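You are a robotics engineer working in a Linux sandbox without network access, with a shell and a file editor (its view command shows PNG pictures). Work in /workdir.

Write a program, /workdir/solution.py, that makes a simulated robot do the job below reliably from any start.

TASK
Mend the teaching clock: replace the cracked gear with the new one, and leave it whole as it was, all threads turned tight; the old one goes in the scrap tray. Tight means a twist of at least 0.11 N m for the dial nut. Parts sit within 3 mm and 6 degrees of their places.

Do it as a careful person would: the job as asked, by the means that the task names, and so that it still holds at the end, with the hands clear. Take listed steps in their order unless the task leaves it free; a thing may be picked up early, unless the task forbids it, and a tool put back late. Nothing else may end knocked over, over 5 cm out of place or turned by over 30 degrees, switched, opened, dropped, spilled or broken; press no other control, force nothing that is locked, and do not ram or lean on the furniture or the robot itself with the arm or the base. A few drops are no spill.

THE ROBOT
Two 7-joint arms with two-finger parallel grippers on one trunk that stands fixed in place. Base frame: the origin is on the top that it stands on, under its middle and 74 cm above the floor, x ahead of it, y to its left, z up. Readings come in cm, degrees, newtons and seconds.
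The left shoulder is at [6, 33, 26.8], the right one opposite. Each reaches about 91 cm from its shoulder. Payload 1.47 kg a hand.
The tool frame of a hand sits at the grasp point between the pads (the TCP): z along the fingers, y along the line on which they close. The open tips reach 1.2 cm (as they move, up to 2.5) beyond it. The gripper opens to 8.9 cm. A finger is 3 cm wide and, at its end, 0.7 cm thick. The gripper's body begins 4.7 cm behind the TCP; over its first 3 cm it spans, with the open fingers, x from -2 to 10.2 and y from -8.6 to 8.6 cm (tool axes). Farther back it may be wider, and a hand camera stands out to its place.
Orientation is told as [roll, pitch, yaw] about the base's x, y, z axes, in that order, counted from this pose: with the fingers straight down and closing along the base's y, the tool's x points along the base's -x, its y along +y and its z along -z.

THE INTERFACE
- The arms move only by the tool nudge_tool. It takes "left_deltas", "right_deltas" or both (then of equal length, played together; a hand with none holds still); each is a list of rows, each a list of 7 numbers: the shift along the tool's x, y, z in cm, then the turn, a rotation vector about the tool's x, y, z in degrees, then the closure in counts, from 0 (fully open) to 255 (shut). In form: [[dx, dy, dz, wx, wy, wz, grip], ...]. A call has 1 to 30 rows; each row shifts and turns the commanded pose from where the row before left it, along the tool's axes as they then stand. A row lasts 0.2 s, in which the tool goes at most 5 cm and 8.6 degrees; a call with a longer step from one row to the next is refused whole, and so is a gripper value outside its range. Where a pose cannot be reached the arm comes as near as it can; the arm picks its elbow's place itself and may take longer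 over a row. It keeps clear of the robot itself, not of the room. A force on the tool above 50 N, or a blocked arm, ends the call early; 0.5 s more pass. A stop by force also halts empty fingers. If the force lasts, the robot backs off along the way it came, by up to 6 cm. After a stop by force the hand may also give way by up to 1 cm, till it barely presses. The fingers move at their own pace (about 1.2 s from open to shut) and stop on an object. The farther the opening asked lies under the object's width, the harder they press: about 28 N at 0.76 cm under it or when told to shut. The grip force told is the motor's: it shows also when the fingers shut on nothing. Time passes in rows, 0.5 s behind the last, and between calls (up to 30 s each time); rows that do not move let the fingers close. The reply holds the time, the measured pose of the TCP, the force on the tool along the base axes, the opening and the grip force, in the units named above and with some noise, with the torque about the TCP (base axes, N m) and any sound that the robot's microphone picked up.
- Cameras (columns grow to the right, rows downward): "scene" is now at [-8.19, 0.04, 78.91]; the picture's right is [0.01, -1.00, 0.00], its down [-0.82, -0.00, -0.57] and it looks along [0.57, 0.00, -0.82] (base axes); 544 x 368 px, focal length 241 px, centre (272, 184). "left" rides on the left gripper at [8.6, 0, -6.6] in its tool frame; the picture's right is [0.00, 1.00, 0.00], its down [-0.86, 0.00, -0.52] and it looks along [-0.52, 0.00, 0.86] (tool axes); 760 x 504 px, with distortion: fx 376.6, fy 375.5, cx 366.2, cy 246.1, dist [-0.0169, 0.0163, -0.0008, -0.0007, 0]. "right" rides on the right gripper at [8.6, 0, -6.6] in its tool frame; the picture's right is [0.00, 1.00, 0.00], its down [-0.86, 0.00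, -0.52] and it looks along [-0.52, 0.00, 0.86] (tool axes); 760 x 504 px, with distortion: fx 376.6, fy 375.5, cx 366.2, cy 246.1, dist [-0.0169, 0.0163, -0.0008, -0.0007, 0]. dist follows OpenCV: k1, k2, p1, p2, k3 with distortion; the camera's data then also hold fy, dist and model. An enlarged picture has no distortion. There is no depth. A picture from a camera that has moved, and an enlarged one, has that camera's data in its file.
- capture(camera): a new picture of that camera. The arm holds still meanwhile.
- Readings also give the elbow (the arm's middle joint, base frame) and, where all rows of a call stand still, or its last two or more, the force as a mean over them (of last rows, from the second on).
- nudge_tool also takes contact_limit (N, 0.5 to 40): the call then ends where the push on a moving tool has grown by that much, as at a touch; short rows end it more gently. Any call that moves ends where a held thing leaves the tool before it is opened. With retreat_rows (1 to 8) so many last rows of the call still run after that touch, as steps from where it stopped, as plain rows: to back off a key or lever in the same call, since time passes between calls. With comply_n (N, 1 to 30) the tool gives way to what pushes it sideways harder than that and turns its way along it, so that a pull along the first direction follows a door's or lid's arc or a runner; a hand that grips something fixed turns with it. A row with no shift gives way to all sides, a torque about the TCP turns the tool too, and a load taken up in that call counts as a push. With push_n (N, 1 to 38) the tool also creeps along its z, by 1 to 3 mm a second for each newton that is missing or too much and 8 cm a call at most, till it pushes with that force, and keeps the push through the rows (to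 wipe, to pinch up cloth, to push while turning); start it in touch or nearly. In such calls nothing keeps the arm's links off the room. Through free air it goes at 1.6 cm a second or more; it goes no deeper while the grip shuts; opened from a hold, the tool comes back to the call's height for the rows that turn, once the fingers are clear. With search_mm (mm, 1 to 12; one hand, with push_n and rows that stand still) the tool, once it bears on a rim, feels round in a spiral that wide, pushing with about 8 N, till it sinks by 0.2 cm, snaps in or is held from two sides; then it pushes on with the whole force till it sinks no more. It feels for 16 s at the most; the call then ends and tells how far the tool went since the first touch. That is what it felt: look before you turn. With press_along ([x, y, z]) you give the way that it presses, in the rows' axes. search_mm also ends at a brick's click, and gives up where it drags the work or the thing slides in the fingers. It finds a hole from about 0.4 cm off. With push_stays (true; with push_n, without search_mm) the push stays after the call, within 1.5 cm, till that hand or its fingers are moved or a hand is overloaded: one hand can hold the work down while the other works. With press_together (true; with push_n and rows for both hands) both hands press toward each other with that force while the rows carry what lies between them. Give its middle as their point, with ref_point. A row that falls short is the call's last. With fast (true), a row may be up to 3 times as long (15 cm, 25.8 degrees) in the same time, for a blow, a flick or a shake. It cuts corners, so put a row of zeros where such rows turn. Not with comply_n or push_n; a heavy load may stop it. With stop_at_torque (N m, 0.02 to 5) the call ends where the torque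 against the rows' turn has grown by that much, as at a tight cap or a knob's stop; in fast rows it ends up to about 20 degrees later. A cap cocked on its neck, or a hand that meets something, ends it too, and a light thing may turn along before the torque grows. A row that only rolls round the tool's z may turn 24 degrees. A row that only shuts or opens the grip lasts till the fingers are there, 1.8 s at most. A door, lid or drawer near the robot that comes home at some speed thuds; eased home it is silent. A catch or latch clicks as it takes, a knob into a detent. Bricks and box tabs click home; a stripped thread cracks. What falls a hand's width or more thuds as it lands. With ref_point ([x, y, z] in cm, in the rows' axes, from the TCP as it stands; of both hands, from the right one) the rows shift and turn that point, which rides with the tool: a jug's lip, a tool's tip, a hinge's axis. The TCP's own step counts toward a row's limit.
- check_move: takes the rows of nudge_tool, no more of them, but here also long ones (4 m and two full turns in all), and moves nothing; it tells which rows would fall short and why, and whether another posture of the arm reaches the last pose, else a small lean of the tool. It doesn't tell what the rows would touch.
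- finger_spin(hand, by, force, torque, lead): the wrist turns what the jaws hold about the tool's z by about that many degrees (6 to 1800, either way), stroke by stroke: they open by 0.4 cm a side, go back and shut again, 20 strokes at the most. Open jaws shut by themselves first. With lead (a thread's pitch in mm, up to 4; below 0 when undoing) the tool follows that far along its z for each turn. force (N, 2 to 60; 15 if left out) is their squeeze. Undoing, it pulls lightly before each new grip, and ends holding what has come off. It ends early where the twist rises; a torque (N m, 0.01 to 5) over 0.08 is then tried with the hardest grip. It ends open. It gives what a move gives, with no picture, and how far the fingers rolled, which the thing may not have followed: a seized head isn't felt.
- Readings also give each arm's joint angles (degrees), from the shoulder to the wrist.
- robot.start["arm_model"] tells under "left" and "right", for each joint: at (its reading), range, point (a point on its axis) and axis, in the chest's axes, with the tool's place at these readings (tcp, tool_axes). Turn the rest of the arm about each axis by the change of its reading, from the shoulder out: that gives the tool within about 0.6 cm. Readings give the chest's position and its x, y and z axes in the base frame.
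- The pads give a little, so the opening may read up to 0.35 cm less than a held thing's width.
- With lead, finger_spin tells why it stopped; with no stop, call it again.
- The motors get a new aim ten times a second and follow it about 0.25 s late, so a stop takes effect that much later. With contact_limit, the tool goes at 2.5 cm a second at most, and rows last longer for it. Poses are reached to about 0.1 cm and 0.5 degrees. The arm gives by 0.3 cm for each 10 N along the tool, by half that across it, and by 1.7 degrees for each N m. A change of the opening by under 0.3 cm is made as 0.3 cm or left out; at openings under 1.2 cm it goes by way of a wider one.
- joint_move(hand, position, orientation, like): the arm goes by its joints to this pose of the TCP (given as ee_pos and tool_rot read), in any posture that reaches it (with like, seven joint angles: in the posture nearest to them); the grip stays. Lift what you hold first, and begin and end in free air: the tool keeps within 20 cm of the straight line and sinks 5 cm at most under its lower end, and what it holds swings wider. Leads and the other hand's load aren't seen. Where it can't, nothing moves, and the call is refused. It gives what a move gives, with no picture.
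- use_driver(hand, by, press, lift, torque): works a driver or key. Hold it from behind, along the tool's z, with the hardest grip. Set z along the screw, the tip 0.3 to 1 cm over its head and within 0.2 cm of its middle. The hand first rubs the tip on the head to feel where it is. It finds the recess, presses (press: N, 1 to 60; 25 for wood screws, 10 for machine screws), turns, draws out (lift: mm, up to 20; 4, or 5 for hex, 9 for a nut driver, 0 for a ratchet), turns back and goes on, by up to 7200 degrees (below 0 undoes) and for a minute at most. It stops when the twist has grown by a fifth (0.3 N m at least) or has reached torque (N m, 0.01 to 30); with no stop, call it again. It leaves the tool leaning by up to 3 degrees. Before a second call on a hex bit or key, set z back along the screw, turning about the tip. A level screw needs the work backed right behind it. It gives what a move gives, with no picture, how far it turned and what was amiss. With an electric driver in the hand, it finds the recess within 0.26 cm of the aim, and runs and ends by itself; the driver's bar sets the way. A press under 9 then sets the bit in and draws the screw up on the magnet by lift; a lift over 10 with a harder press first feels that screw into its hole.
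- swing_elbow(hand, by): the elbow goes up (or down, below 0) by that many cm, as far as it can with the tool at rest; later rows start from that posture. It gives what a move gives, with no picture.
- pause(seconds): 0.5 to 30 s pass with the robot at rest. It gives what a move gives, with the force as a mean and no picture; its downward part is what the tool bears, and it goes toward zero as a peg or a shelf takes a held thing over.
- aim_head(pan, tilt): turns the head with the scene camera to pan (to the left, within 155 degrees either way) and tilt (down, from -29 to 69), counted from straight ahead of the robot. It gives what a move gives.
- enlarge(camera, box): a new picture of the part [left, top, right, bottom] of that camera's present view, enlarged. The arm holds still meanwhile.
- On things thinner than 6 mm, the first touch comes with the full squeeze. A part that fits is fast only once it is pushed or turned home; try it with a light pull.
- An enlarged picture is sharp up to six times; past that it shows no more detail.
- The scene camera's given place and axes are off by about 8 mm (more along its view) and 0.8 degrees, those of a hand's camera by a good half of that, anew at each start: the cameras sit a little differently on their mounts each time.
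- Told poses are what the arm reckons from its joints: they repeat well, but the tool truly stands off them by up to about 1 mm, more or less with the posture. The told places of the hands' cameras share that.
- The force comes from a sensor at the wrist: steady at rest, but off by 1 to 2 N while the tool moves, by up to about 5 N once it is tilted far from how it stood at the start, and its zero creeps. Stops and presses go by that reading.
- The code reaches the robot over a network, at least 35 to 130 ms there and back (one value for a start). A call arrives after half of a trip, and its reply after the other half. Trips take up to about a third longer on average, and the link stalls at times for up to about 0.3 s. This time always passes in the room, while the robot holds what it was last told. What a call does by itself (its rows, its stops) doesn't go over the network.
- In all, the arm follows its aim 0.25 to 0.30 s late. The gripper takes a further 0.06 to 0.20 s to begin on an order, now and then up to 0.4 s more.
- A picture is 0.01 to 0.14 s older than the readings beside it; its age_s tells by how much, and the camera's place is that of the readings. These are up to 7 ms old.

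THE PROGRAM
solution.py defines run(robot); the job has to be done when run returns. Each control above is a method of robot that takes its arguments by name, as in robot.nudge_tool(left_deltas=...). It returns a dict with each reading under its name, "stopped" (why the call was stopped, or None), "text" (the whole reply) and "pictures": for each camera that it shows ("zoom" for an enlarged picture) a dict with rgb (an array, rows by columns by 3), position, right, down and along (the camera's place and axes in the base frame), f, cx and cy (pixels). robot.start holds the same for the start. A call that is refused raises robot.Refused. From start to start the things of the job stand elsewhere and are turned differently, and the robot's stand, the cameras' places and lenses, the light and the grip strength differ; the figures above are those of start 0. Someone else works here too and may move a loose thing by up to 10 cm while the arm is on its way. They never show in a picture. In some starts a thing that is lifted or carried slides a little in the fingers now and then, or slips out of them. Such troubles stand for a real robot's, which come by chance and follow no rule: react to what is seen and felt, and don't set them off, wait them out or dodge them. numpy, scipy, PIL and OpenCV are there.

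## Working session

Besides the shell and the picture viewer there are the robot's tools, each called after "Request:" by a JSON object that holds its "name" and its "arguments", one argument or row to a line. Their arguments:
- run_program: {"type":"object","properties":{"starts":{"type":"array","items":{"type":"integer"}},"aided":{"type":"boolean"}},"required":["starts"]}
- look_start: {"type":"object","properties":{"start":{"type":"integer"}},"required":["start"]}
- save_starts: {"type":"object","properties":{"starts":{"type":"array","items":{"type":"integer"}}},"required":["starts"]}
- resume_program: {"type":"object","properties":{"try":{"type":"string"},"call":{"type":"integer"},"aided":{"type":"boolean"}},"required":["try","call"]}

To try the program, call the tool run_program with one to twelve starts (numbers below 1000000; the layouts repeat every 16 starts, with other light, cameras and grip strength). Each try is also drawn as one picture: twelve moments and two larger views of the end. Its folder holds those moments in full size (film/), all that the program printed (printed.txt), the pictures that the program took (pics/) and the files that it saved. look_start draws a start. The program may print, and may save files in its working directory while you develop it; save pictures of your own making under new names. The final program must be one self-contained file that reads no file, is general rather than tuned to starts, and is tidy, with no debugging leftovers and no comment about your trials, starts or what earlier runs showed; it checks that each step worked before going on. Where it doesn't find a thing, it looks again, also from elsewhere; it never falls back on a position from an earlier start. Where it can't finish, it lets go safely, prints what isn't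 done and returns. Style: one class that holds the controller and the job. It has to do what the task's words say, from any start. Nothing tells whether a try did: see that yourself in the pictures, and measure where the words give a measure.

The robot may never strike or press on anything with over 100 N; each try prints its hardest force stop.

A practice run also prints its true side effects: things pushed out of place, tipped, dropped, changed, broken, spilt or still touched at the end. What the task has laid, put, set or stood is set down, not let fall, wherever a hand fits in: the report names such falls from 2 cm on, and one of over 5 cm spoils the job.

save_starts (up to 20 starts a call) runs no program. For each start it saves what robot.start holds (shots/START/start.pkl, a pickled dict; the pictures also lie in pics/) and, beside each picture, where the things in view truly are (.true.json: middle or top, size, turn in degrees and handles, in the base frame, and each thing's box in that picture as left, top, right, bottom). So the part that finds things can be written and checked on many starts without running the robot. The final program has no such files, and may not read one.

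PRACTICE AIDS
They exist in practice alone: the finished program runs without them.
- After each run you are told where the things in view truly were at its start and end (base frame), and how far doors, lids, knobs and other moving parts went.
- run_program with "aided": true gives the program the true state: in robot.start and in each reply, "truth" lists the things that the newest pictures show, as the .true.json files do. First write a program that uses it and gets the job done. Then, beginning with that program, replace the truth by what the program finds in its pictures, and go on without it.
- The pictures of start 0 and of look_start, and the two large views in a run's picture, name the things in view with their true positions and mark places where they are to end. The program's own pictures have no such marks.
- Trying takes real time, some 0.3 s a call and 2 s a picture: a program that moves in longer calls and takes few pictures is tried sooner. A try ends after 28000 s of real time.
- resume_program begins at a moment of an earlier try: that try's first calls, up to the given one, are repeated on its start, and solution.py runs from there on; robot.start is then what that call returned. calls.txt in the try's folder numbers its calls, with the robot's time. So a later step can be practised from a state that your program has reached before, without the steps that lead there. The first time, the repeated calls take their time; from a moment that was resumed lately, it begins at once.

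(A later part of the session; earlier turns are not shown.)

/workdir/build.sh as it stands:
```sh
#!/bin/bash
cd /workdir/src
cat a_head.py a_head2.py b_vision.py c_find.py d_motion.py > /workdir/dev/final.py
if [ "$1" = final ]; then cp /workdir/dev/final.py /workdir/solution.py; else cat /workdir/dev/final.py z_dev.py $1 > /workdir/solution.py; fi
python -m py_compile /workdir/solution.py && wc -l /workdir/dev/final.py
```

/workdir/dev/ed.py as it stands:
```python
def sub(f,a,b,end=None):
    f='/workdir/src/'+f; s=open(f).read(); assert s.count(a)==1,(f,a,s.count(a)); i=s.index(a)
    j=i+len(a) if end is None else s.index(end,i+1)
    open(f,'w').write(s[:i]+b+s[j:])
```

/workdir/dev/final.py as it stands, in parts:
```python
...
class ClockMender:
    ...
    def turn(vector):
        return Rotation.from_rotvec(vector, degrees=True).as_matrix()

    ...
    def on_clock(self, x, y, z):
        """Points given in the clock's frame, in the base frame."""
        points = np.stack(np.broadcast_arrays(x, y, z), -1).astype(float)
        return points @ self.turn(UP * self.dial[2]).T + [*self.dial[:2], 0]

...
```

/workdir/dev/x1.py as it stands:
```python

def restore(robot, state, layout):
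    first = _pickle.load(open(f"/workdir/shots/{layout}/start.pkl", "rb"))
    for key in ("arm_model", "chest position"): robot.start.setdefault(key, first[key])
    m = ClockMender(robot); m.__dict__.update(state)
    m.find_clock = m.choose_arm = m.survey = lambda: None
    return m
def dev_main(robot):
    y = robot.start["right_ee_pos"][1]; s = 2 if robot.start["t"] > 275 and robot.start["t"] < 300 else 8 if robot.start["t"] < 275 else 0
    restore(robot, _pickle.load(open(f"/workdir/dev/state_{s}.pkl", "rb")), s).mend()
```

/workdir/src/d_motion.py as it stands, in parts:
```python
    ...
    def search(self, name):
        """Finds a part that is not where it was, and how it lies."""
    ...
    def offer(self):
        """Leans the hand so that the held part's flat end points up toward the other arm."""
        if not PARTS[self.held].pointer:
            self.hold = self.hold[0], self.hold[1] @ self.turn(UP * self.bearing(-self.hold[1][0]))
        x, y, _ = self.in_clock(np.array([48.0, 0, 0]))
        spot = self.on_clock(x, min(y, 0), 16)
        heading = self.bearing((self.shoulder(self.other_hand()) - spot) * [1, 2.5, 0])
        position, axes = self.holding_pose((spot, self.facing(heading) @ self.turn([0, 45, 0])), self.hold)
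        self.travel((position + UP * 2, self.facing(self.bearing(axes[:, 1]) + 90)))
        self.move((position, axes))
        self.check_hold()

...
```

Request:
{"name": "resume_program", "arguments": {
  "try": "011_start2",
  "call": 214,
  "aided": true
}}

```text
start 2: the program ran to its end; ended at 277 s after 0 calls; force stops 0; side effects: none; picture: runs/012_start2/film.png
truly, at the start (base frame, cm): teaching clock dial middle [51.1, -21.6, 4.5], turned -1.0 degrees; new gear middle [69.5, -28.9, 1.9], turned -1.0 degrees; hour hand middle [52.5, -21.7, 4.9], turned -1.0 degrees; minute hand middle [51.2, -17.6, 6.3], turned 89.0 degrees; dial nut middle [51.1, -21.6, 7.8], turned -1.0 degrees; cracked gear middle [51.0, -25.8, 3.9], turned -1.0 degrees; scrap tray top [27.2, -13.3, 1.2], turned -1.0 degrees; leaflet middle [34.2, 11.7, 13.3], turned -8.0 degrees; clock lesson board middle [51.1, -21.6, 0.9], turned -1.0 degrees; scrap tray middle [27.2, -13.3, 1.9], turned -1.0 degrees
truly, at the end (base frame, cm): teaching clock dial middle [51.1, -21.7, 4.5], turned -1.0 degrees; new gear middle [51.0, -25.9, 3.9], turned 0.0 degrees; hour hand middle [52.6, -21.7, 4.9], turned -1.0 degrees; minute hand middle [68.6, -17.7, 1.1], turned 86.0 degrees; dial nut middle [35.3, -25.5, 1.4], turned 157.0 degrees; cracked gear middle [27.2, -13.3, 2.3], turned 0.0 degrees; scrap tray top [27.2, -13.3, 1.2], turned -1.0 degrees; clock lesson board middle [51.1, -21.6, 0.9], turned -1.0 degrees; scrap tray middle [27.2, -13.3, 1.9], turned -1.0 degrees; leaflet middle [34.2, 11.7, 13.3], turned -8.0 degrees
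ile "solution.py", line 1356, in mend
    if not self.next_step():
           ~~~~~~~~~~~~~~^^
  File "solution.py", line 1326, in next_step
    self.put_on(wanted)
    ~~~~~~~~~~~^^^^^^^^
  File "solution.py", line 1394, in g
    if name in ("put_away", "put_on", "note_loss"): _STATES[_N[0]] = _pickle.dumps({a: b for a, b in m.__dict__.items() if a not in ("robot", "state")})
                                                                     ~~~~~~~~~~~~~^^^^^^^^^^^^^^^^^^^^^^^^^^^^^^^^^^^^^^^^^^^^^^^^^^^^^^^^^^^^^^^^^^^^^^
AttributeError: Can't get local object 'restore.<locals>.<lambda>'
```

```bash
cd /workdir; sed -i 's/if a not in ("robot", "state")})/if a not in ("robot", "state") and not callable(b)})/' src/z_dev.py; ./build.sh /workdir/dev/x1.py
```

```text
1371 /workdir/dev/final.py
```

Request:
{"name": "resume_program", "arguments": {
  "try": "011_start2",
  "call": 214,
  "aided": true
}}

```text
start 2: the program ran to its end; ended at 497 s after 138 calls; force stops 0; side effects: none; picture: runs/013_start2/film.png
truly, at the start (base frame, cm): teaching clock dial middle [51.1, -21.6, 4.5], turned -1.0 degrees; new gear middle [69.5, -28.9, 1.9], turned -1.0 degrees; hour hand middle [52.5, -21.7, 4.9], turned -1.0 degrees; minute hand middle [51.2, -17.6, 6.3], turned 89.0 degrees; dial nut middle [51.1, -21.6, 7.8], turned -1.0 degrees; cracked gear middle [51.0, -25.8, 3.9], turned -1.0 degrees; scrap tray top [27.2, -13.3, 1.2], turned -1.0 degrees; leaflet middle [34.2, 11.7, 13.3], turned -8.0 degrees; clock lesson board middle [51.1, -21.6, 0.9], turned -1.0 degrees; scrap tray middle [27.2, -13.3, 1.9], turned -1.0 degrees
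truly, at the end (base frame, cm): teaching clock dial middle [51.1, -21.7, 4.5], turned -1.0 degrees; new gear middle [51.0, -25.9, 3.9], turned 0.0 degrees; hour hand middle [52.6, -21.7, 4.9], turned -1.0 degrees; minute hand middle [51.2, -17.7, 6.3], turned 88.0 degrees; dial nut middle [51.1, -21.7, 7.8], turned 48.0 degrees; cracked gear middle [27.2, -13.4, 2.3], turned 0.0 degrees; scrap tray top [27.2, -13.3, 1.2], turned -1.0 degrees; clock lesson board middle [51.1, -21.7, 0.9], turned -1.0 degrees; scrap tray middle [27.2, -13.3, 1.9], turned -1.0 degrees; leaflet middle [34.2, 11.7, 13.3], turned -8.0 degrees
The clock is mended; the nut took 0.20 N m.
```

```bash
cd /workdir; sed -n '1,/slide_on(minute/p' runs/013_start2/log.txt | cut -c1-200; grep 'look_for\|check_clock \|tighten\|wall' runs/013_start2/log.txt | tail -12 | cut -c1-200
```

```text
> t=277 #0 put_on(minute hand)
 > t=277 #0 approach(minute hand,<0.00 0.00 5.98|0.0 0.0 90.0>)
  > t=277 #0 search(minute hand)
   . #1 t=280.0 n10  <19.04 1.68 21.94|-179.7 0.1 11.9> roll -0 F[-0.3, 0.2, 0.2] Mz 0.00 op 8.83 qr-7,43,31,62,-21,80,10  
   . #3 t=281.3 n3  <17.77 0.36 15.12|179.7 0.0 11.6> roll 0 F[-0.7, 0.1, 0.2] Mz -0.01 op 8.83 qr-12,41,32,77,-22,68,12  
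   . #6 t=284.9 n14  <17.07 0.60 14.93|179.9 0.1 121.3> roll 110 F[-0.4, -0.1, 0.3] Mz -0.01 op 8.83 qr-23,46,50,79,-36,71,-90  
   . #9 t=291.0 n27  <17.33 -0.16 14.95|-180.0 0.0 -99.3> roll -110 F[-0.4, 0.1, 0.3] Mz 0.00 op 8.83 qr0,36,13,80,-8,65,115  
   = any_pose(minute hand,((v1,v2,v),(v3,v4,v),(v5,v6,v))) (<17.17 0.25 1.94|178.6 4.3 86.8>,0.93)
  = search <17.17 0.25 1.94|178.6 4.3 86.8>
  . #12 t=293.9 n2  <17.06 0.67 13.28|-178.5 -4.3 -93.3> roll -105 F[-0.4, 0.2, 0.3] Mz 0.01 op 3.64 qr3,37,12,82,-13,62,113  
  . #13 t=295.1 n3  <17.10 0.63 6.35|-178.4 -4.3 -93.3> roll -105 F[-0.5, 0.2, 0.1] Mz 0.01 op 3.64 qr4,42,10,85,-14,54,114  
  = look_for(minute hand,v7,<17.17 0.25 1.94|178.6 4.3 86.8>,(0.60,0.60,0.04,2)) (<17.17 0.17 1.94|-179.7 4.5 86.8>,0.94)
 = approach hold[-0.   -0.    1.68][  0.   0. 180.]
 > t=295 #14 close_on(minute hand,hold[-0.   -0.    1.68][  0.   0. 180.])
  . #15 t=296.0 n1  <17.16 0.48 6.00|179.5 -4.5 -93.1> roll -105 F[-0.7, 0.0, 0.1] Mz 0.01 op 3.64 qr4,44,11,82,-14,57,114  
  . #16 t=297.8 n6 cont=5 <17.17 0.28 3.53|179.4 -4.6 -93.1> roll -104 F[-0.5, 0.1, 0.2] Mz 0.02 op 3.64 qr4,46,10,82,-14,55,114  
  . #17 t=299.2 n1  <17.17 0.28 3.71|179.5 -4.0 -93.1> roll -104 F[-2.2, 0.6, 2.7] Mz 0.03 op 2.21 qr4,46,10,82,-14,54,113  
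 = close_on True
 > t=299 #17 lift()
  . #18 t=300.6 n4 cont=7 <17.22 0.24 4.77|179.5 -4.0 -93.1> roll -104 F[-0.6, 0.1, 0.1] Mz 0.01 op 2.21 qr4,45,10,82,-13,56,113  
  . #19 t=302.5 n3  <17.20 0.29 13.12|179.5 -4.1 -93.1> roll -104 F[-0.8, -0.1, 0.1] Mz 0.01 op 2.21 qr3,39,12,78,-13,66,112  
 > t=302 #19 turn_over()
  > t=302 #19 offer()
   . #20 t=305.5 n8  <-2.99 -1.14 19.23|179.9 -0.3 -72.2> roll -87 F[-0.4, 0.1, 0.4] Mz 0.01 op 2.21 qr-4,-5,17,128,1,56,86  
   . #21 t=308.1 n6  <-2.97 -1.16 17.31|-179.9 44.8 -72.0> roll -87 F[-0.5, -0.4, 0.3] Mz -0.13 op 2.21 qr-13,9,7,121,41,75,47  
   = check_hold() (v8,True) hold [-0.23  0.01  1.89] [ -0.8 180.    1.9] at <-3.44 0.27 16.13|179.2 -44.8 107.3>
  > t=308 #23 pinch(<-5.34 6.38 22.10|134.8 -0.6 16.7>)
   . #24 t=313.7 n0  <-6.63 10.37 41.32|135.0 -0.5 16.6> roll 64 F[-0.7, 0.0, 0.7] Mz 0.07 op 8.88 ql21,-6,21,110,37,41,37  
   . #25 t=316.2 n6  <-6.34 9.81 25.65|134.8 -0.9 16.9> roll 64 F[-0.3, -0.2, 0.5] Mz 0.03 op 2.56 ql24,4,24,123,56,20,15  
   . #26 t=317.1 n1  <-6.18 9.09 25.00|134.6 -0.2 16.8> roll 65 F[-0.4, -0.3, 0.7] Mz 0.05 op 2.56 ql25,5,24,122,57,19,14  
   . #27 t=319.8 n11 cont=5 <-5.34 6.41 22.02|134.7 -0.8 16.5> roll 65 F[0.0, -0.1, 0.8] Mz 0.00 op 2.56 ql26,13,25,118,57,14,12  
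   . #28 t=321.2 n1  <-5.33 6.37 22.05|134.4 -0.7 16.5> roll 65 F[-0.2, -0.8, 1.0] Mz 0.02 op 0.40 ql26,13,26,118,58,14,12  
  = pinch True
  . #29 t=322.4 n1  <-2.99 -1.16 17.29|-179.8 44.9 -72.0> roll -87 F[-0.6, -0.6, 0.5] Mz -0.15 op 3.60 qr-13,9,7,121,41,75,47  
  . #30 t=323.8 n4  <-1.74 -5.24 21.55|-179.8 44.8 -72.0> roll -81 F[-0.4, -0.5, 0.2] Mz -0.13 op 3.60 qr-16,9,4,114,38,84,48  
  . #31 t=326.8 n12  <-5.38 6.41 21.98|-135.0 0.9 -163.7> roll -115 F[-0.5, -0.2, 0.7] Mz 0.05 op 0.40 ql-7,22,60,122,21,6,-141  
  > t=327 #31 take_back(minute hand)
   . #32 t=327.6 n1  <-2.53 -3.24 19.67|-178.9 45.1 -73.1> roll -86 F[-0.2, -0.5, 0.2] Mz -0.10 op 3.60 qr-14,7,5,120,41,78,47  
   = look_for(minute hand,v10,<-3.60 0.69 15.60|-1.3 -45.0 107.2>,(0.20,0.20,0.20,2)) (<-3.70 0.70 15.50|-0.1 -44.6 107.2>,0.76)
   > t=328 #33 close_on(minute hand,hold[0.  0.  2.7][180.   0. 180.])
    . #34 t=328.7 n1  <-2.54 -2.73 19.09|-179.2 44.6 -72.3> roll -85 F[-0.4, -0.3, 0.2] Mz -0.12 op 3.60 qr-14,8,5,120,40,78,47  
    . #35 t=329.5 n1  <-2.74 -2.65 19.10|179.8 44.4 -73.0> roll -85 F[-0.4, -0.4, 0.3] Mz -0.11 op 3.60 qr-14,8,6,120,40,78,48  
    . #36 t=331.3 n6 cont=5 <-3.16 -1.17 17.38|180.0 44.9 -72.8> roll -87 F[-0.3, -0.2, 0.4] Mz -0.11 op 3.60 qr-12,9,6,122,42,75,47  
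    . #37 t=332.7 n1  <-3.15 -1.18 17.38|180.0 44.9 -72.9> roll -87 F[0.0, -0.4, 0.5] Mz -0.16 op 2.21 qr-12,9,6,122,42,75,47  
   = close_on True
  . #38 t=333.9 n1  <-5.33 6.42 22.00|-134.9 0.7 -163.5> roll -115 F[-0.6, -0.1, 0.9] Mz 0.06 op 2.59 ql-7,22,60,122,21,6,-141  
  . #39 t=335.5 n5  <-6.57 10.45 26.20|-135.0 0.8 -163.5> roll -116 F[-0.3, 0.1, 0.9] Mz 0.02 op 2.59 ql-36,12,85,127,36,14,-151  
  . #40 t=337.1 n5  <-6.54 10.51 40.03|-135.0 0.7 -163.5> roll -116 F[-0.4, -0.1, 0.4] Mz 0.04 op 2.59 ql-71,13,120,114,16,33,-130  
  . #41 t=340.2 n0  <-1.73 44.33 46.08|-180.0 0.0 -178.9> roll -167 F[0.1, -0.2, 0.2] Mz -0.01 op 2.59 ql-7,1,21,77,-0,102,-166  
  . #42 t=342.1 n6  <-3.19 -1.15 19.41|179.8 -0.4 -72.8> roll -87 F[-0.4, 0.4, -0.3] Mz -0.01 op 2.21 qr-3,-5,16,128,1,57,86  
 > t=342 #42 slide_on(minute hand)
  = look_for(hour hand,v15,<0.00 0.00 3.82|0.0 0.0 -0.0>,(0.04,0.04,0.40,1.50)) (<0.05 0.04 3.72|-3.2 1.2 -0.2>,0.92)
  = look_for(minute hand,v15,<0.00 0.00 5.98|0.0 4.0 90.0>,(0.04,0.04,0.40,1.50)) (<0.00 0.00 5.94|1.4 5.1 88.7>,0.75)
 = check_clock None misfits set()
  = look_for(dial nut,v16,<-15.67 -4.07 0.80|0.0 0.0 0.9>,(0.60,0.60,0.04,2)) (<-15.71 -4.05 0.82|0.2 1.2 1.0>,0.96)
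  > t=474 #119 tighten()
  = tighten True twist 0.200
  = look_for(new gear,v21,<-0.00 -4.20 2.80|0.0 0.0 0.0>,(0.04,0.04,0.40,1.50)) (<-0.06 -4.21 2.79|1.5 -0.6 0.5>,0.86)
  = look_for(hour hand,v21,<0.00 0.00 3.82|0.0 0.0 -0.2>,(0.04,0.04,0.40,1.50)) (<0.01 -0.03 3.74|2.4 -0.6 1.1>,0.95)
  = look_for(minute hand,v21,<0.00 0.00 5.98|0.0 4.0 88.7>,(0.04,0.04,0.40,1.50)) (<-0.03 0.00 6.01|0.4 4.9 88.8>,0.88)
  = look_for(dial nut,v21,<0.00 0.00 7.20|0.0 0.0 0.0>,(0.04,0.04,0.40,1.50)) (<0.03 0.02 7.19|-0.6 0.1 0.8>,0.79)
 = check_clock None misfits set()
wall 1242
```

View /workdir/runs/013_start2/film.png

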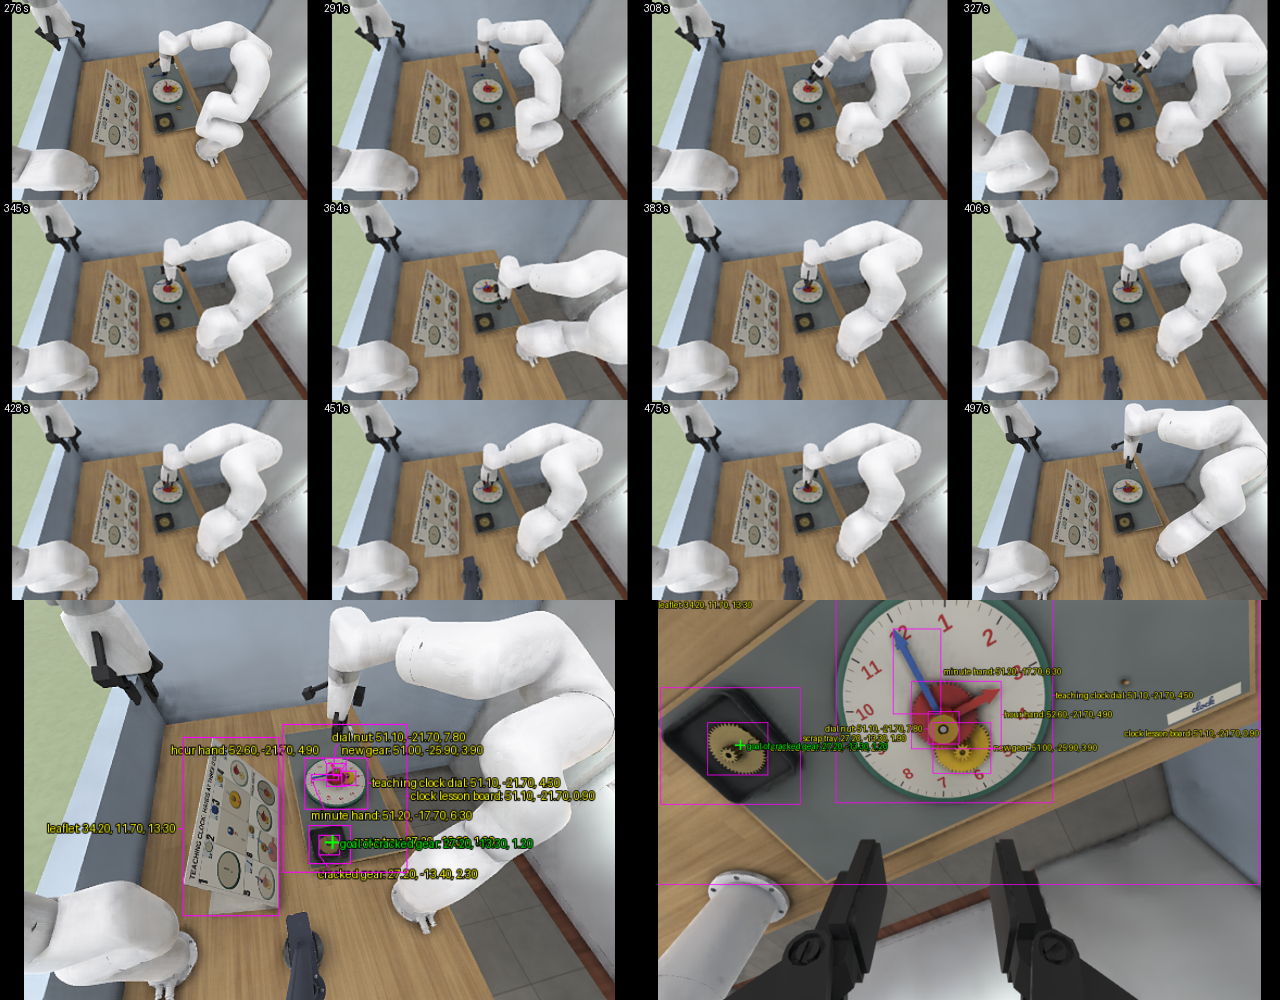

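```bash
cd /workdir/src; PYTHONPATH=../dev python - <<'E'
from ed import sub
D='d_motion.py'
sub(D,'self.on_clock(x, min(y, 0), 16)','self.on_clock(x, min(y, 0), 16.5)')
sub(D,'self.turn([0, 45, 0]))','self.turn([0, 55, 0]))')
E
cd ..; ./build.sh; cat > dev/sm.sh <<'E'
#!/bin/bash
# summary of a run's logs
for d in /workdir/runs/$1_start*; do f=$d/log.txt
echo "$(basename $d): $(grep -c '> .*search(' $f) search, $(grep -c '> .*turn_over' $f) flip, $(grep -c '> .*tip_over' $f) tip, $(grep -c 'sear=' $f) spiral, $(grep '^> ' $f | sed 's/.*#[0-9]* //; s/put_away/-/; s/put_on/+/; s/ hand//; s/dial //; s/ gear//; s/[()]//g' | tail -n +4 | tr '\n' ' ') $(grep -o 'twist .*' $f | tr '\n' ' ') $(grep wall $f)"
grep '^! \|Traceback' $f | cut -c1-150; done
E
chmod +x dev/sm.sh
```

```text
1371 /workdir/dev/final.py
```

Request:
{"name": "run_program", "arguments": {
  "starts": [16,17,20,21,22,23,24,26,28,29,30,31],
  "aided": true
}}

```text
start 16: the program ran to its end; ended at 451 s after 312 calls; force stops 0; side effects: none; picture: runs/014_start16/film.png
truly, at the start (base frame, cm): teaching clock dial middle [46.6, -6.0, 4.5], turned 41.0 degrees; new gear middle [65.2, 0.8, 1.9], turned 41.0 degrees; hour hand middle [47.7, -5.1, 4.9], turned 41.0 degrees; minute hand middle [43.9, -2.9, 6.3], turned 131.0 degrees; dial nut middle [46.6, -6.0, 7.8], turned 41.0 degrees; cracked gear middle [49.3, -9.2, 3.9], turned 41.0 degrees; scrap tray top [23.2, -15.6, 1.2], turned 41.0 degrees; leaflet middle [21.7, 22.0, 13.3], turned 51.0 degrees; clock lesson board middle [46.6, -6.0, 0.9], turned 41.0 degrees; scrap tray middle [23.2, -15.6, 1.9], turned 41.0 degrees
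truly, at the end (base frame, cm): teaching clock dial middle [46.6, -6.0, 4.5], turned 41.0 degrees; new gear middle [49.4, -9.2, 3.9], turned 40.0 degrees; hour hand middle [47.7, -5.1, 4.9], turned 41.0 degrees; minute hand middle [44.0, -2.9, 6.3], turned 130.0 degrees; dial nut middle [46.6, -6.0, 7.8], turned -73.0 degrees; cracked gear middle [23.2, -15.6, 2.3], turned 42.0 degrees; scrap tray top [23.2, -15.6, 1.2], turned 41.0 degrees; clock lesson board middle [46.6, -6.0, 0.9], turned 41.0 degrees; scrap tray middle [23.2, -15.6, 1.9], turned 41.0 degrees; leaflet middle [21.7, 22.0, 13.3], turned 51.0 degrees
The clock is mended; the nut took 0.20 N m.

start 17: the program ran to its end; ended at 428 s after 290 calls; force stops 0; side effects: none; picture: runs/014_start17/film.png
truly, at the start (base frame, cm): teaching clock dial middle [49.4, -5.8, 4.5], turned 91.0 degrees; new gear middle [56.0, 12.8, 1.9], turned 91.0 degrees; hour hand middle [49.3, -4.3, 4.9], turned 91.0 degrees; minute hand middle [45.3, -5.9, 6.3], turned -179.0 degrees; dial nut middle [49.4, -5.8, 7.8], turned 91.0 degrees; cracked gear middle [53.6, -5.7, 3.9], turned 91.0 degrees; scrap tray top [41.8, -29.9, 1.2], turned 91.0 degrees; leaflet middle [20.8, 0.8, 13.3], turned 91.0 degrees; scrap tray middle [41.8, -29.9, 1.9], turned 91.0 degrees; clock lesson board middle [49.4, -5.8, 0.9], turned 91.0 degrees
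truly, at the end (base frame, cm): teaching clock dial middle [49.3, -5.8, 4.5], turned 91.0 degrees; new gear middle [53.5, -5.7, 3.9], turned 94.0 degrees; hour hand middle [49.3, -4.3, 4.9], turned 91.0 degrees; minute hand middle [45.3, -5.9, 6.3], turned -178.0 degrees; dial nut middle [49.3, -5.8, 7.8], turned -95.0 degrees; cracked gear middle [41.6, -30.2, 2.3], turned 91.0 degrees; scrap tray top [41.8, -29.9, 1.2], turned 91.0 degrees; clock lesson board middle [49.4, -5.8, 0.9], turned 91.0 degrees; leaflet middle [20.8, 0.8, 13.3], turned 91.0 degrees; scrap tray middle [41.8, -29.9, 1.9], turned 91.0 degrees
The clock is mended; the nut took 0.20 N m.

start 20: the program ran to its end; ended at 492 s after 359 calls; force stops 0; side effects: none; picture: runs/014_start20/film.png
truly, at the start (base frame, cm): teaching clock dial middle [51.9, -20.4, 4.5], turned 4.0 degrees; new gear middle [70.8, -26.1, 1.9], turned 4.0 degrees; hour hand middle [53.3, -20.3, 4.9], turned 4.0 degrees; minute hand middle [51.6, -16.3, 6.3], turned 94.0 degrees; dial nut middle [51.9, -20.4, 7.8], turned 4.0 degrees; cracked gear middle [52.2, -24.6, 3.9], turned 4.0 degrees; scrap tray top [27.4, -14.0, 1.2], turned 4.0 degrees; leaflet middle [37.6, 9.8, 13.3], turned -3.0 degrees; clock lesson board middle [51.9, -20.4, 0.9], turned 4.0 degrees; scrap tray middle [27.4, -14.0, 1.9], turned 4.0 degrees
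truly, at the end (base frame, cm): teaching clock dial middle [51.9, -20.4, 4.5], turned 4.0 degrees; new gear middle [52.2, -24.6, 3.9], turned 3.0 degrees; hour hand middle [53.4, -20.3, 4.9], turned 4.0 degrees; minute hand middle [51.5, -16.4, 6.3], turned 96.0 degrees; dial nut middle [51.9, -20.4, 7.8], turned -148.0 degrees; cracked gear middle [27.6, -14.3, 2.3], turned 5.0 degrees; scrap tray top [27.4, -14.0, 1.2], turned 4.0 degrees; clock lesson board middle [51.9, -20.4, 0.9], turned 4.0 degrees; scrap tray middle [27.4, -14.0, 1.9], turned 4.0 degrees; leaflet middle [37.6, 9.8, 13.3], turned -3.0 degrees
The clock is mended; the nut took 0.26 N m.

start 21: the program ran to its end; ended at 470 s after 338 calls; force stops 0; side effects: none; picture: runs/014_start21/film.png
truly, at the start (base frame, cm): teaching clock dial middle [58.8, -21.2, 4.5], turned 6.0 degrees; new gear middle [78.0, -26.1, 1.9], turned 6.0 degrees; hour hand middle [60.3, -21.1, 4.9], turned 6.0 degrees; minute hand middle [58.4, -17.2, 6.3], turned 96.0 degrees; dial nut middle [58.8, -21.2, 7.8], turned 6.0 degrees; cracked gear middle [59.3, -25.4, 3.9], turned 6.0 degrees; scrap tray top [34.1, -16.0, 1.2], turned 6.0 degrees; leaflet middle [37.8, 13.3, 13.3], turned -11.0 degrees; scrap tray middle [34.1, -16.0, 1.9], turned 6.0 degrees; clock lesson board middle [58.8, -21.2, 0.9], turned 6.0 degrees
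truly, at the end (base frame, cm): teaching clock dial middle [58.8, -21.2, 4.5], turned 6.0 degrees; new gear middle [59.3, -25.4, 3.9], turned 5.0 degrees; hour hand middle [60.3, -21.0, 4.9], turned 8.0 degrees; minute hand middle [58.5, -17.2, 6.3], turned 95.0 degrees; dial nut middle [58.8, -21.2, 7.8], turned 91.0 degrees; cracked gear middle [34.2, -16.0, 2.3], turned 8.0 degrees; scrap tray top [34.1, -16.0, 1.2], turned 6.0 degrees; clock lesson board middle [58.8, -21.2, 0.9], turned 6.0 degrees; scrap tray middle [34.1, -16.0, 1.9], turned 6.0 degrees; leaflet middle [37.8, 13.3, 13.3], turned -11.0 degrees
The clock is mended; the nut took 0.20 N m.

start 22: the program ran to its end; ended at 410 s after 277 calls; force stops 0; side effects: none; picture: runs/014_start22/film.png
truly, at the start (base frame, cm): teaching clock dial middle [42.2, -10.2, 4.5], turned 44.0 degrees; new gear middle [60.4, -2.3, 1.9], turned 44.0 degrees; hour hand middle [43.3, -9.2, 4.9], turned 44.0 degrees; minute hand middle [39.4, -7.3, 6.3], turned 134.0 degrees; dial nut middle [42.2, -10.2, 7.8], turned 44.0 degrees; cracked gear middle [45.2, -13.2, 3.9], turned 44.0 degrees; scrap tray top [19.5, -21.2, 1.2], turned 44.0 degrees; leaflet middle [22.7, 19.6, 13.3], turned 62.0 degrees; clock lesson board middle [42.2, -10.2, 0.9], turned 44.0 degrees
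truly, at the end (base frame, cm): teaching clock dial middle [42.2, -10.2, 4.5], turned 44.0 degrees; new gear middle [45.2, -13.2, 3.9], turned 45.0 degrees; hour hand middle [43.3, -9.2, 4.9], turned 44.0 degrees; minute hand middle [39.4, -7.3, 6.3], turned 134.0 degrees; dial nut middle [42.2, -10.2, 7.8], turned -80.0 degrees; cracked gear middle [19.4, -21.0, 2.3], turned 44.0 degrees; scrap tray top [19.5, -21.2, 1.2], turned 44.0 degrees; clock lesson board middle [42.3, -10.2, 0.9], turned 44.0 degrees; scrap tray middle [19.5, -21.2, 1.9], turned 44.0 degrees; leaflet middle [22.7, 19.6, 13.3], turned 62.0 degrees
The clock is mended; the nut took 0.20 N m.

start 23: the program ran to its end; ended at 440 s after 307 calls; force stops 0; side effects: none; picture: runs/014_start23/film.png
truly, at the start (base frame, cm): teaching clock dial middle [49.1, -20.0, 4.5], turned 7.0 degrees; new gear middle [68.3, -24.9, 1.9], turned 7.0 degrees; hour hand middle [50.6, -19.9, 4.9], turned 7.0 degrees; minute hand middle [48.7, -16.0, 6.3], turned 97.0 degrees; dial nut middle [49.1, -20.0, 7.8], turned 7.0 degrees; cracked gear middle [49.6, -24.2, 3.9], turned 7.0 degrees; scrap tray top [24.4, -14.8, 1.2], turned 7.0 degrees; leaflet middle [35.2, 15.7, 13.3], turned -11.0 degrees; clock lesson board middle [49.1, -20.0, 0.9], turned 7.0 degrees; scrap tray middle [24.4, -14.8, 1.9], turned 7.0 degrees
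truly, at the end (base frame, cm): teaching clock dial middle [49.1, -20.0, 4.5], turned 6.0 degrees; new gear middle [49.6, -24.2, 3.9], turned 5.0 degrees; hour hand middle [50.6, -19.9, 4.9], turned 6.0 degrees; minute hand middle [48.8, -16.0, 6.3], turned 95.0 degrees; dial nut middle [49.1, -20.0, 7.8], turned -101.0 degrees; cracked gear middle [24.4, -14.7, 2.3], turned 7.0 degrees; scrap tray top [24.4, -14.8, 1.2], turned 7.0 degrees; clock lesson board middle [49.1, -20.0, 0.9], turned 7.0 degrees; scrap tray middle [24.4, -14.8, 1.9], turned 7.0 degrees; leaflet middle [35.2, 15.7, 13.3], turned -11.0 degrees
The clock is mended; the nut took 0.37 N m.

start 24: the program ran to its end; ended at 438 s after 314 calls; force stops 0; side effects: none; picture: runs/014_start24/film.png
truly, at the start (base frame, cm): teaching clock dial middle [44.9, 2.2, 4.5], turned 49.0 degrees; new gear middle [62.2, 11.7, 1.9], turned 49.0 degrees; hour hand middle [45.8, 3.3, 4.9], turned 49.0 degrees; minute hand middle [41.8, 4.8, 6.3], turned 139.0 degrees; dial nut middle [44.9, 2.2, 7.8], turned 49.0 degrees; cracked gear middle [48.1, -0.6, 3.9], turned 49.0 degrees; scrap tray top [23.2, -10.9, 1.2], turned 49.0 degrees; leaflet middle [28.5, 30.5, 13.3], turned 46.0 degrees; clock lesson board middle [44.9, 2.2, 0.9], turned 49.0 degrees
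truly, at the end (base frame, cm): teaching clock dial middle [44.8, 2.2, 4.5], turned 49.0 degrees; new gear middle [48.0, -0.5, 3.9], turned 48.0 degrees; hour hand middle [45.8, 3.3, 4.9], turned 50.0 degrees; minute hand middle [41.8, 4.8, 6.3], turned 139.0 degrees; dial nut middle [44.8, 2.2, 7.8], turned 18.0 degrees; cracked gear middle [23.2, -10.8, 2.3], turned 50.0 degrees; scrap tray top [23.2, -10.9, 1.2], turned 49.0 degrees; clock lesson board middle [44.9, 2.2, 0.9], turned 49.0 degrees; scrap tray middle [23.2, -10.9, 1.9], turned 49.0 degrees; leaflet middle [28.5, 30.5, 13.3], turned 46.0 degrees
The clock is mended; the nut took 0.21 N m.

start 26: the program ran to its end; ended at 449 s after 335 calls; force stops 0; side effects: none; picture: runs/014_start26/film.png
truly, at the start (base frame, cm): teaching clock dial middle [50.2, -23.8, 4.5], turned -3.0 degrees; new gear middle [68.3, -31.9, 1.9], turned -3.0 degrees; hour hand middle [51.6, -23.9, 4.9], turned -3.0 degrees; minute hand middle [50.4, -19.7, 6.3], turned 87.0 degrees; dial nut middle [50.2, -23.8, 7.8], turned -3.0 degrees; cracked gear middle [50.0, -28.0, 3.9], turned -3.0 degrees; scrap tray top [26.7, -14.4, 1.2], turned -3.0 degrees; leaflet middle [26.5, 12.6, 13.3], turned 1.0 degrees; clock lesson board middle [50.2, -23.8, 0.9], turned -3.0 degrees; scrap tray middle [26.7, -14.4, 1.9], turned -3.0 degrees
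truly, at the end (base frame, cm): teaching clock dial middle [50.3, -23.7, 4.5], turned -4.0 degrees; new gear middle [50.0, -27.9, 3.9], turned 1.0 degrees; hour hand middle [51.7, -23.8, 4.9], turned -3.0 degrees; minute hand middle [50.5, -19.7, 6.2], turned 86.0 degrees; dial nut middle [37.3, -23.2, 1.4], turned 146.0 degrees; cracked gear middle [26.7, -14.4, 2.3], turned -2.0 degrees; scrap tray top [26.7, -14.4, 1.2], turned -3.0 degrees; scrap tray middle [26.7, -14.4, 1.9], turned -3.0 degrees; clock lesson board middle [50.2, -23.8, 0.9], turned -3.0 degrees
Not finished: the dial nut could not be gripped. Not mounted rightly: dial nut. The cracked gear is in the tray.

start 28: the program ran to its end; ended at 434 s after 281 calls; force stops 0; side effects: none; picture: runs/014_start28/film.png
truly, at the start (base frame, cm): teaching clock dial middle [36.9, 2.8, 4.5], turned 135.0 degrees; new gear middle [28.9, 20.9, 1.9], turned 135.0 degrees; hour hand middle [35.9, 3.8, 4.9], turned 135.0 degrees; minute hand middle [34.0, 0.0, 6.3], turned -135.0 degrees; dial nut middle [36.9, 2.8, 7.8], turned 135.0 degrees; cracked gear middle [39.9, 5.8, 3.9], turned 135.0 degrees; scrap tray top [48.1, -19.9, 1.2], turned 135.0 degrees; leaflet middle [21.6, -24.4, 13.3], turned 136.0 degrees; scrap tray middle [48.1, -19.9, 1.9], turned 135.0 degrees; clock lesson board middle [36.9, 2.8, 0.9], turned 135.0 degrees
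truly, at the end (base frame, cm): teaching clock dial middle [36.9, 2.8, 4.5], turned 135.0 degrees; new gear middle [39.9, 5.7, 3.9], turned 134.0 degrees; hour hand middle [35.9, 3.8, 4.9], turned 135.0 degrees; minute hand middle [34.1, -0.1, 6.3], turned -134.0 degrees; dial nut middle [36.9, 2.8, 7.8], turned 171.0 degrees; cracked gear middle [47.7, -19.9, 2.3], turned 135.0 degrees; scrap tray top [48.1, -19.9, 1.2], turned 135.0 degrees; clock lesson board middle [36.9, 2.8, 0.9], turned 135.0 degrees; leaflet middle [21.6, -24.4, 13.3], turned 136.0 degrees; scrap tray middle [48.1, -19.9, 1.9], turned 135.0 degrees
The clock is mended; the nut took 0.20 N m.

start 29: the program ran to its end; ended at 399 s after 277 calls; force stops 0; side effects: none; picture: runs/014_start29/film.png
truly, at the start (base frame, cm): teaching clock dial middle [57.3, -20.7, 4.5], turned 8.0 degrees; new gear middle [76.6, -25.2, 1.9], turned 8.0 degrees; hour hand middle [58.8, -20.5, 4.9], turned 8.0 degrees; minute hand middle [56.8, -16.7, 6.3], turned 98.0 degrees; dial nut middle [57.3, -20.7, 7.8], turned 8.0 degrees; cracked gear middle [57.9, -24.9, 3.9], turned 8.0 degrees; scrap tray top [32.5, -15.9, 1.2], turned 8.0 degrees; clock lesson board middle [57.3, -20.7, 0.9], turned 8.0 degrees; leaflet middle [33.2, 14.6, 13.3], turned -14.0 degrees; scrap tray middle [32.5, -15.9, 1.9], turned 8.0 degrees
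truly, at the end (base frame, cm): teaching clock dial middle [57.3, -20.8, 4.5], turned 8.0 degrees; new gear middle [57.9, -25.0, 3.9], turned 12.0 degrees; hour hand middle [58.8, -20.6, 4.9], turned 7.0 degrees; minute hand middle [56.8, -16.8, 6.3], turned 98.0 degrees; dial nut middle [57.3, -20.8, 7.8], turned -118.0 degrees; cracked gear middle [32.4, -15.9, 2.3], turned 8.0 degrees; scrap tray top [32.5, -16.0, 1.2], turned 8.0 degrees; clock lesson board middle [57.3, -20.7, 0.9], turned 8.0 degrees; scrap tray middle [32.5, -16.0, 1.9], turned 8.0 degrees; leaflet middle [33.2, 14.6, 13.3], turned -14.0 degrees
The clock is mended; the nut took 0.21 N m.

start 30: the program ran to its end; ended at 431 s after 299 calls; force stops 0; side effects: none; picture: runs/014_start30/film.png
truly, at the start (base frame, cm): teaching clock dial middle [55.1, 5.6, 4.5], turned 50.0 degrees; new gear middle [72.5, 15.2, 1.9], turned 50.0 degrees; hour hand middle [56.1, 6.7, 4.9], turned 50.0 degrees; minute hand middle [52.0, 8.2, 6.3], turned 140.0 degrees; dial nut middle [55.1, 5.6, 7.8], turned 50.0 degrees; cracked gear middle [58.3, 2.9, 3.9], turned 50.0 degrees; scrap tray top [33.5, -7.5, 1.2], turned 50.0 degrees; leaflet middle [21.6, 20.9, 13.3], turned 54.0 degrees; clock lesson board middle [55.1, 5.6, 0.9], turned 50.0 degrees; scrap tray middle [33.5, -7.5, 1.9], turned 50.0 degrees
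truly, at the end (base frame, cm): teaching clock dial middle [55.1, 5.6, 4.5], turned 50.0 degrees; new gear middle [58.4, 2.8, 3.9], turned 52.0 degrees; hour hand middle [56.1, 6.7, 4.9], turned 50.0 degrees; minute hand middle [52.0, 8.1, 6.3], turned 140.0 degrees; dial nut middle [55.1, 5.6, 7.8], turned 11.0 degrees; cracked gear middle [33.4, -6.8, 2.3], turned 50.0 degrees; scrap tray top [33.5, -7.5, 1.2], turned 50.0 degrees; clock lesson board middle [55.1, 5.6, 0.9], turned 50.0 degrees; scrap tray middle [33.5, -7.5, 1.9], turned 50.0 degrees; leaflet middle [21.6, 20.9, 13.3], turned 54.0 degrees
The clock is mended; the nut took 0.20 N m.

start 31: the program ran to its end; ended at 209 s after 140 calls; force stops 0; side effects: clock leaflet is still touched; picture: runs/014_start31/film.png
truly, at the start (base frame, cm): teaching clock dial middle [55.6, 6.0, 4.5], turned 48.0 degrees; new gear middle [73.1, 15.2, 1.9], turned 48.0 degrees; hour hand middle [56.5, 7.1, 4.9], turned 48.0 degrees; minute hand middle [52.5, 8.7, 6.3], turned 138.0 degrees; dial nut middle [55.6, 6.0, 7.8], turned 48.0 degrees; cracked gear middle [58.7, 3.3, 3.9], turned 48.0 degrees; scrap tray top [33.6, -6.6, 1.2], turned 48.0 degrees; leaflet middle [20.6, 24.7, 13.3], turned 46.0 degrees; scrap tray middle [33.6, -6.6, 1.9], turned 48.0 degrees; clock lesson board middle [55.6, 6.0, 0.9], turned 48.0 degrees
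truly, at the end (base frame, cm): teaching clock dial middle [55.6, 6.0, 4.5], turned 48.0 degrees; small gear middle [55.6, 6.0, 3.3], turned 48.0 degrees; new gear middle [73.1, 15.2, 1.9], turned 48.0 degrees; hour hand middle [53.9, -11.4, 1.9], turned 49.0 degrees; minute hand middle [62.8, 21.4, 1.3], turned 138.0 degrees; dial nut middle [47.3, -7.9, 1.4], turned -169.0 degrees; cracked gear middle [33.6, -6.5, 2.3], turned 48.0 degrees; scrap tray top [33.6, -6.6, 1.2], turned 48.0 degrees; clock lesson board middle [55.6, 6.0, 0.9], turned 48.0 degrees
Not finished: the arm was stopped: stopped in row 3 (left hand): the arm was blocked (upper arm on something outside); the commanded pose is now the measured one. Not mounted rightly: new gear, hour hand, minute hand, dial nut. The cracked gear is in the tray.
```

```bash
cd /workdir; dev/sm.sh 014; tail -22 runs/014_start31/log.txt | cut -c1-190; sed -n '/put_on(dial/,$p' runs/014_start26/log.txt | head -24 | cut -c1-190
```

```text
014_start16: 0 search, 0 flip, 0 tip, 0 spiral, -nut -minute -hour -cracked +new +hour +minute +nut withdraw  twist 0.020 twist 0.200  wall 1989
014_start17: 0 search, 0 flip, 0 tip, 0 spiral, -nut -minute -hour -cracked +new +hour +minute +nut withdraw  twist 0.200  wall 2001
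014_start20: 0 search, 0 flip, 0 tip, 0 spiral, -nut -minute -hour -cracked +new +hour +minute +nut withdraw  twist 0.000 twist 0.010 twist 0.260  wall 2237
014_start21: 2 search, 0 flip, 0 tip, 0 spiral, -nut -minute -hour -cracked +new +hour +minute +nut note_loss +nut note_loss +nut +nut withdraw  twist 0.200  wall 2020
! put_on Slipped('a part slipped out of the fingers')
! put_on Slipped('a part slipped out of the fingers')
014_start22: 0 search, 0 flip, 0 tip, 0 spiral, -nut -minute -hour -cracked +new +hour +minute +nut withdraw  twist 0.200  wall 1820
014_start23: 1 search, 0 flip, 0 tip, 0 spiral, -nut -minute -hour -cracked +new +hour +minute +nut withdraw  twist 0.370  wall 1998
014_start24: 0 search, 0 flip, 0 tip, 1 spiral, -nut -minute -hour -cracked +new +hour +minute +nut withdraw  twist 0.210  wall 2060
014_start26: 4 search, 0 flip, 0 tip, 0 spiral, -nut -minute note_loss -minute -hour -cracked +new +hour +minute +nut note_loss +nut note_loss +nut withdraw   wall 1553
! put_away Slipped('a part slipped out of the fingers')
! put_on Slipped('a part slipped out of the fingers')
! put_on Slipped('a part slipped out of the fingers')
! put_on Trouble('the dial nut could not be gripped')
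014_start28: 0 search, 0 flip, 0 tip, 0 spiral, -nut -minute -hour -cracked +new +hour +minute +nut withdraw  twist 0.200  wall 1900
014_start29: 0 search, 0 flip, 0 tip, 0 spiral, -nut -minute -hour -cracked +new +hour +minute +nut withdraw  twist 0.210  wall 1712
014_start30: 0 search, 0 flip, 0 tip, 1 spiral, -nut -minute -hour -cracked +new +hour +minute +nut withdraw  twist 0.200  wall 1901
014_start31: 0 search, 0 flip, 0 tip, 0 spiral, -nut -minute -hour -cracked +new withdraw   wall 1019
! put_on Trouble('the arm was stopped: stopped in row 3 (left hand): the arm was blocked (upper arm on something outside); the commanded pose is now t
  = find_tray((v19)) [33.74 -6.63  1.2 ]
  > t=190 #127 lower(<-24.00 8.00 1.20|0.0 0.0 0.8>)
   . #128 t=191.1 n1  <-24.17 8.23 13.22|-179.9 -3.8 -44.0> roll 60 F[-0.1, 0.0, 0.2] Mz -0.01 op 1.55 ql53,8,3,124,-5,46,65  
   . #129 t=192.1 n2  <-24.19 8.30 7.73|-179.9 -3.8 -44.0> roll 60 F[-0.1, 0.1, 0.1] Mz 0.00 op 1.55 ql53,14,3,127,-7,37,66  
   . #130 t=194.2 n7 cont=5 <-24.21 8.35 5.18|-179.8 -3.8 -43.9> roll 60 F[0.2, -0.1, 0.0] Mz 0.00 op 1.55 ql53,17,3,128,-8,34,67  
   . #131 t=196.2 n11 cont=3 <-24.22 8.37 4.52|-179.9 -3.8 -44.0> roll 60 F[0.3, -0.4, 0.7] Mz -0.01 op 1.55 ql53,18,3,128,-8,33,67 STOP the force on the tool changed by as mu 
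   . #132 t=197.4 n1  <-24.22 8.37 4.51|-179.9 -3.8 -43.9> roll 60 F[0.3, 0.2, 0.3] Mz 0.00 op 2.89 ql53,18,3,128,-8,33,67  
   . #133 t=198.5 n2  <-24.40 8.57 7.34|-179.9 -3.8 -44.0> roll 60 F[0.1, -0.1, -0.1] Mz 0.00 op 2.89 ql53,14,3,128,-7,37,67  
   = look_for(cracked gear,v21,<-23.99 8.05 1.20|0.0 0.0 0.8>,(0.60,0.60,0.04,2)) (<-24.00 8.09 1.16|-1.8 -1.0 1.0>,0.97)
  = lower True
> t=198 #134 put_on(new gear)
 > t=198 #134 approach(new gear,<0.00 -4.20 2.80|0.0 0.0 0.0>)
  . #135 t=199.7 n2  <-24.36 8.58 13.09|180.0 -3.8 -43.9> roll 60 F[0.3, -0.2, 0.0] Mz 0.00 op 2.89 ql53,8,4,125,-6,46,65  
  . #136 t=203.6 n16  <18.55 -6.66 13.49|-179.9 0.1 -45.0> roll 18 F[0.0, 0.1, 0.1] Mz 0.00 op 2.89 ql17,53,-5,53,4,74,16  
  . #137 t=205.1 n3  <18.70 -6.69 9.63|-179.8 -0.1 -45.0> roll 18 F[0.2, 0.2, 0.5] Mz -0.01 op 2.89 ql17,55,-5,56,4,69,16 STOP the arm was blocked (upper arm on some 
 ! approach Trouble('the arm was stopped: stopped in row 3 (left hand): the arm was blocked (upper arm on something outside); the commanded pose is now the measured one')
! put_on Trouble('the arm was stopped: stopped in row 3 (left hand): the arm was blocked (upper arm on something outside); the commanded pose is now the measured one')
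> t=205 #137 withdraw()
 . #138 t=206.4 n1  <18.69 -6.74 9.80|-179.9 -0.3 -45.0> roll 18 F[-0.1, -0.1, 0.4] Mz -0.01 op 4.48 ql17,55,-5,57,4,69,16  
 . #139 t=207.4 n2  <18.63 -6.74 12.54|-179.8 -0.3 -45.0> roll 18 F[0.2, -0.1, 0.5] Mz -0.02 op 4.48 ql17,53,-5,54,4,72,16  
 . #140 t=208.9 n6  <18.61 -6.82 20.70|-179.9 -0.7 -45.1> roll 18 F[0.0, 0.0, 0.5] Mz -0.01 op 4.48 ql16,54,-5,39,4,86,17 STOP the arm was blocked (upper arm on some 
wall 1019
> t=302 #226 put_on(dial nut)
 > t=302 #226 approach(dial nut,<0.00 0.00 7.20|0.0 0.0 0.0>)
  . #227 t=303.3 n1  <-0.01 0.15 13.17|-179.6 1.0 90.0> roll 75 F[0.0, -0.3, 0.1] Mz -0.02 op 4.20 qr-50,10,63,128,-13,49,-65  
  . #228 t=305.2 n6  <-15.71 -3.92 13.19|179.9 1.0 83.1> roll 67 F[-0.3, -0.4, -0.2] Mz -0.01 op 4.20 qr-33,-39,47,158,32,56,-93  
  . #229 t=306.4 n3  <-15.72 -4.02 6.36|179.9 1.0 82.6> roll 67 F[-0.8, -0.3, 0.2] Mz -0.01 op 4.20 qr-38,-25,57,163,35,37,-91  
  = look_for(dial nut,v50,<-15.71 -4.02 0.81|0.9 0.3 157.8>,(0.60,0.60,0.04,2)) (<-15.72 -4.03 0.81|0.3 1.1 156.8>,0.95)
 = approach hold[0.   0.   2.75][-180.    0.  -75.]
 > t=306 #230 close_on(dial nut,hold[0.   0.   2.75][-180.    0.  -75.])
  . #231 t=307.3 n1  <-15.76 -3.95 5.95|178.7 0.5 81.6> roll 66 F[-0.3, -0.6, 0.2] Mz -0.01 op 4.20 qr-37,-25,58,164,36,35,-91  
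  . #232 t=309.1 n6 cont=5 <-15.82 -4.02 3.53|179.4 0.5 82.1> roll 67 F[-0.3, -0.6, 0.1] Mz -0.01 op 4.20 qr-42,-17,63,164,33,27,-89  
  . #233 t=310.5 n1  <-15.78 -3.91 3.52|179.3 0.5 82.2> roll 67 F[0.2, -0.8, 0.6] Mz -0.01 op 2.68 qr-42,-17,63,164,32,27,-89  
 = close_on True
 > t=310 #233 lift()
  . #234 t=311.9 n3 cont=7 <-15.81 -3.91 4.77|179.3 0.5 82.2> roll 67 F[-0.2, -0.1, 0.0] Mz -0.01 op 0.00 qr-39,-21,60,164,34,31,-90 STOP the held thing left the tool; the comm 
 ! lift Slipped('a part slipped out of the fingers')
! put_on Slipped('a part slipped out of the fingers')
> t=312 #234 note_loss()
 . #235 t=313.3 n1  <-15.82 -3.92 4.77|179.3 0.5 82.2> roll 67 F[-0.4, 0.2, 0.2] Mz -0.01 op 4.00 qr-39,-21,60,164,34,31,-90  
> t=313 #235 put_on(dial nut)
 > t=313 #235 approach(dial nut,<0.00 0.00 7.20|0.0 0.0 0.0>)
  > t=313 #235 search(dial nut)
   . #236 t=314.4 n3  <-15.85 -3.91 13.25|179.1 0.3 82.1> roll 66 F[-0.2, -0.6, 0.7] Mz -0.02 op 8.80 qr-31,-40,46,159,33,55,-92  
   . #237 t=316.8 n9  <-12.70 -3.02 21.90|179.9 0.2 15.6> roll -0 F[0.0, -0.4, 0.1] Mz -0.02 op 8.80 qr-49,-48,50,143,36,76,-33  
   . #239 t=318.3 n3  <-15.21 -3.74 14.98|180.0 0.2 15.8> roll 0 F[-0.1, 0.0, 0.7] Mz -0.02 op 8.80 qr-46,-50,55,154,43,67,-35  
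```

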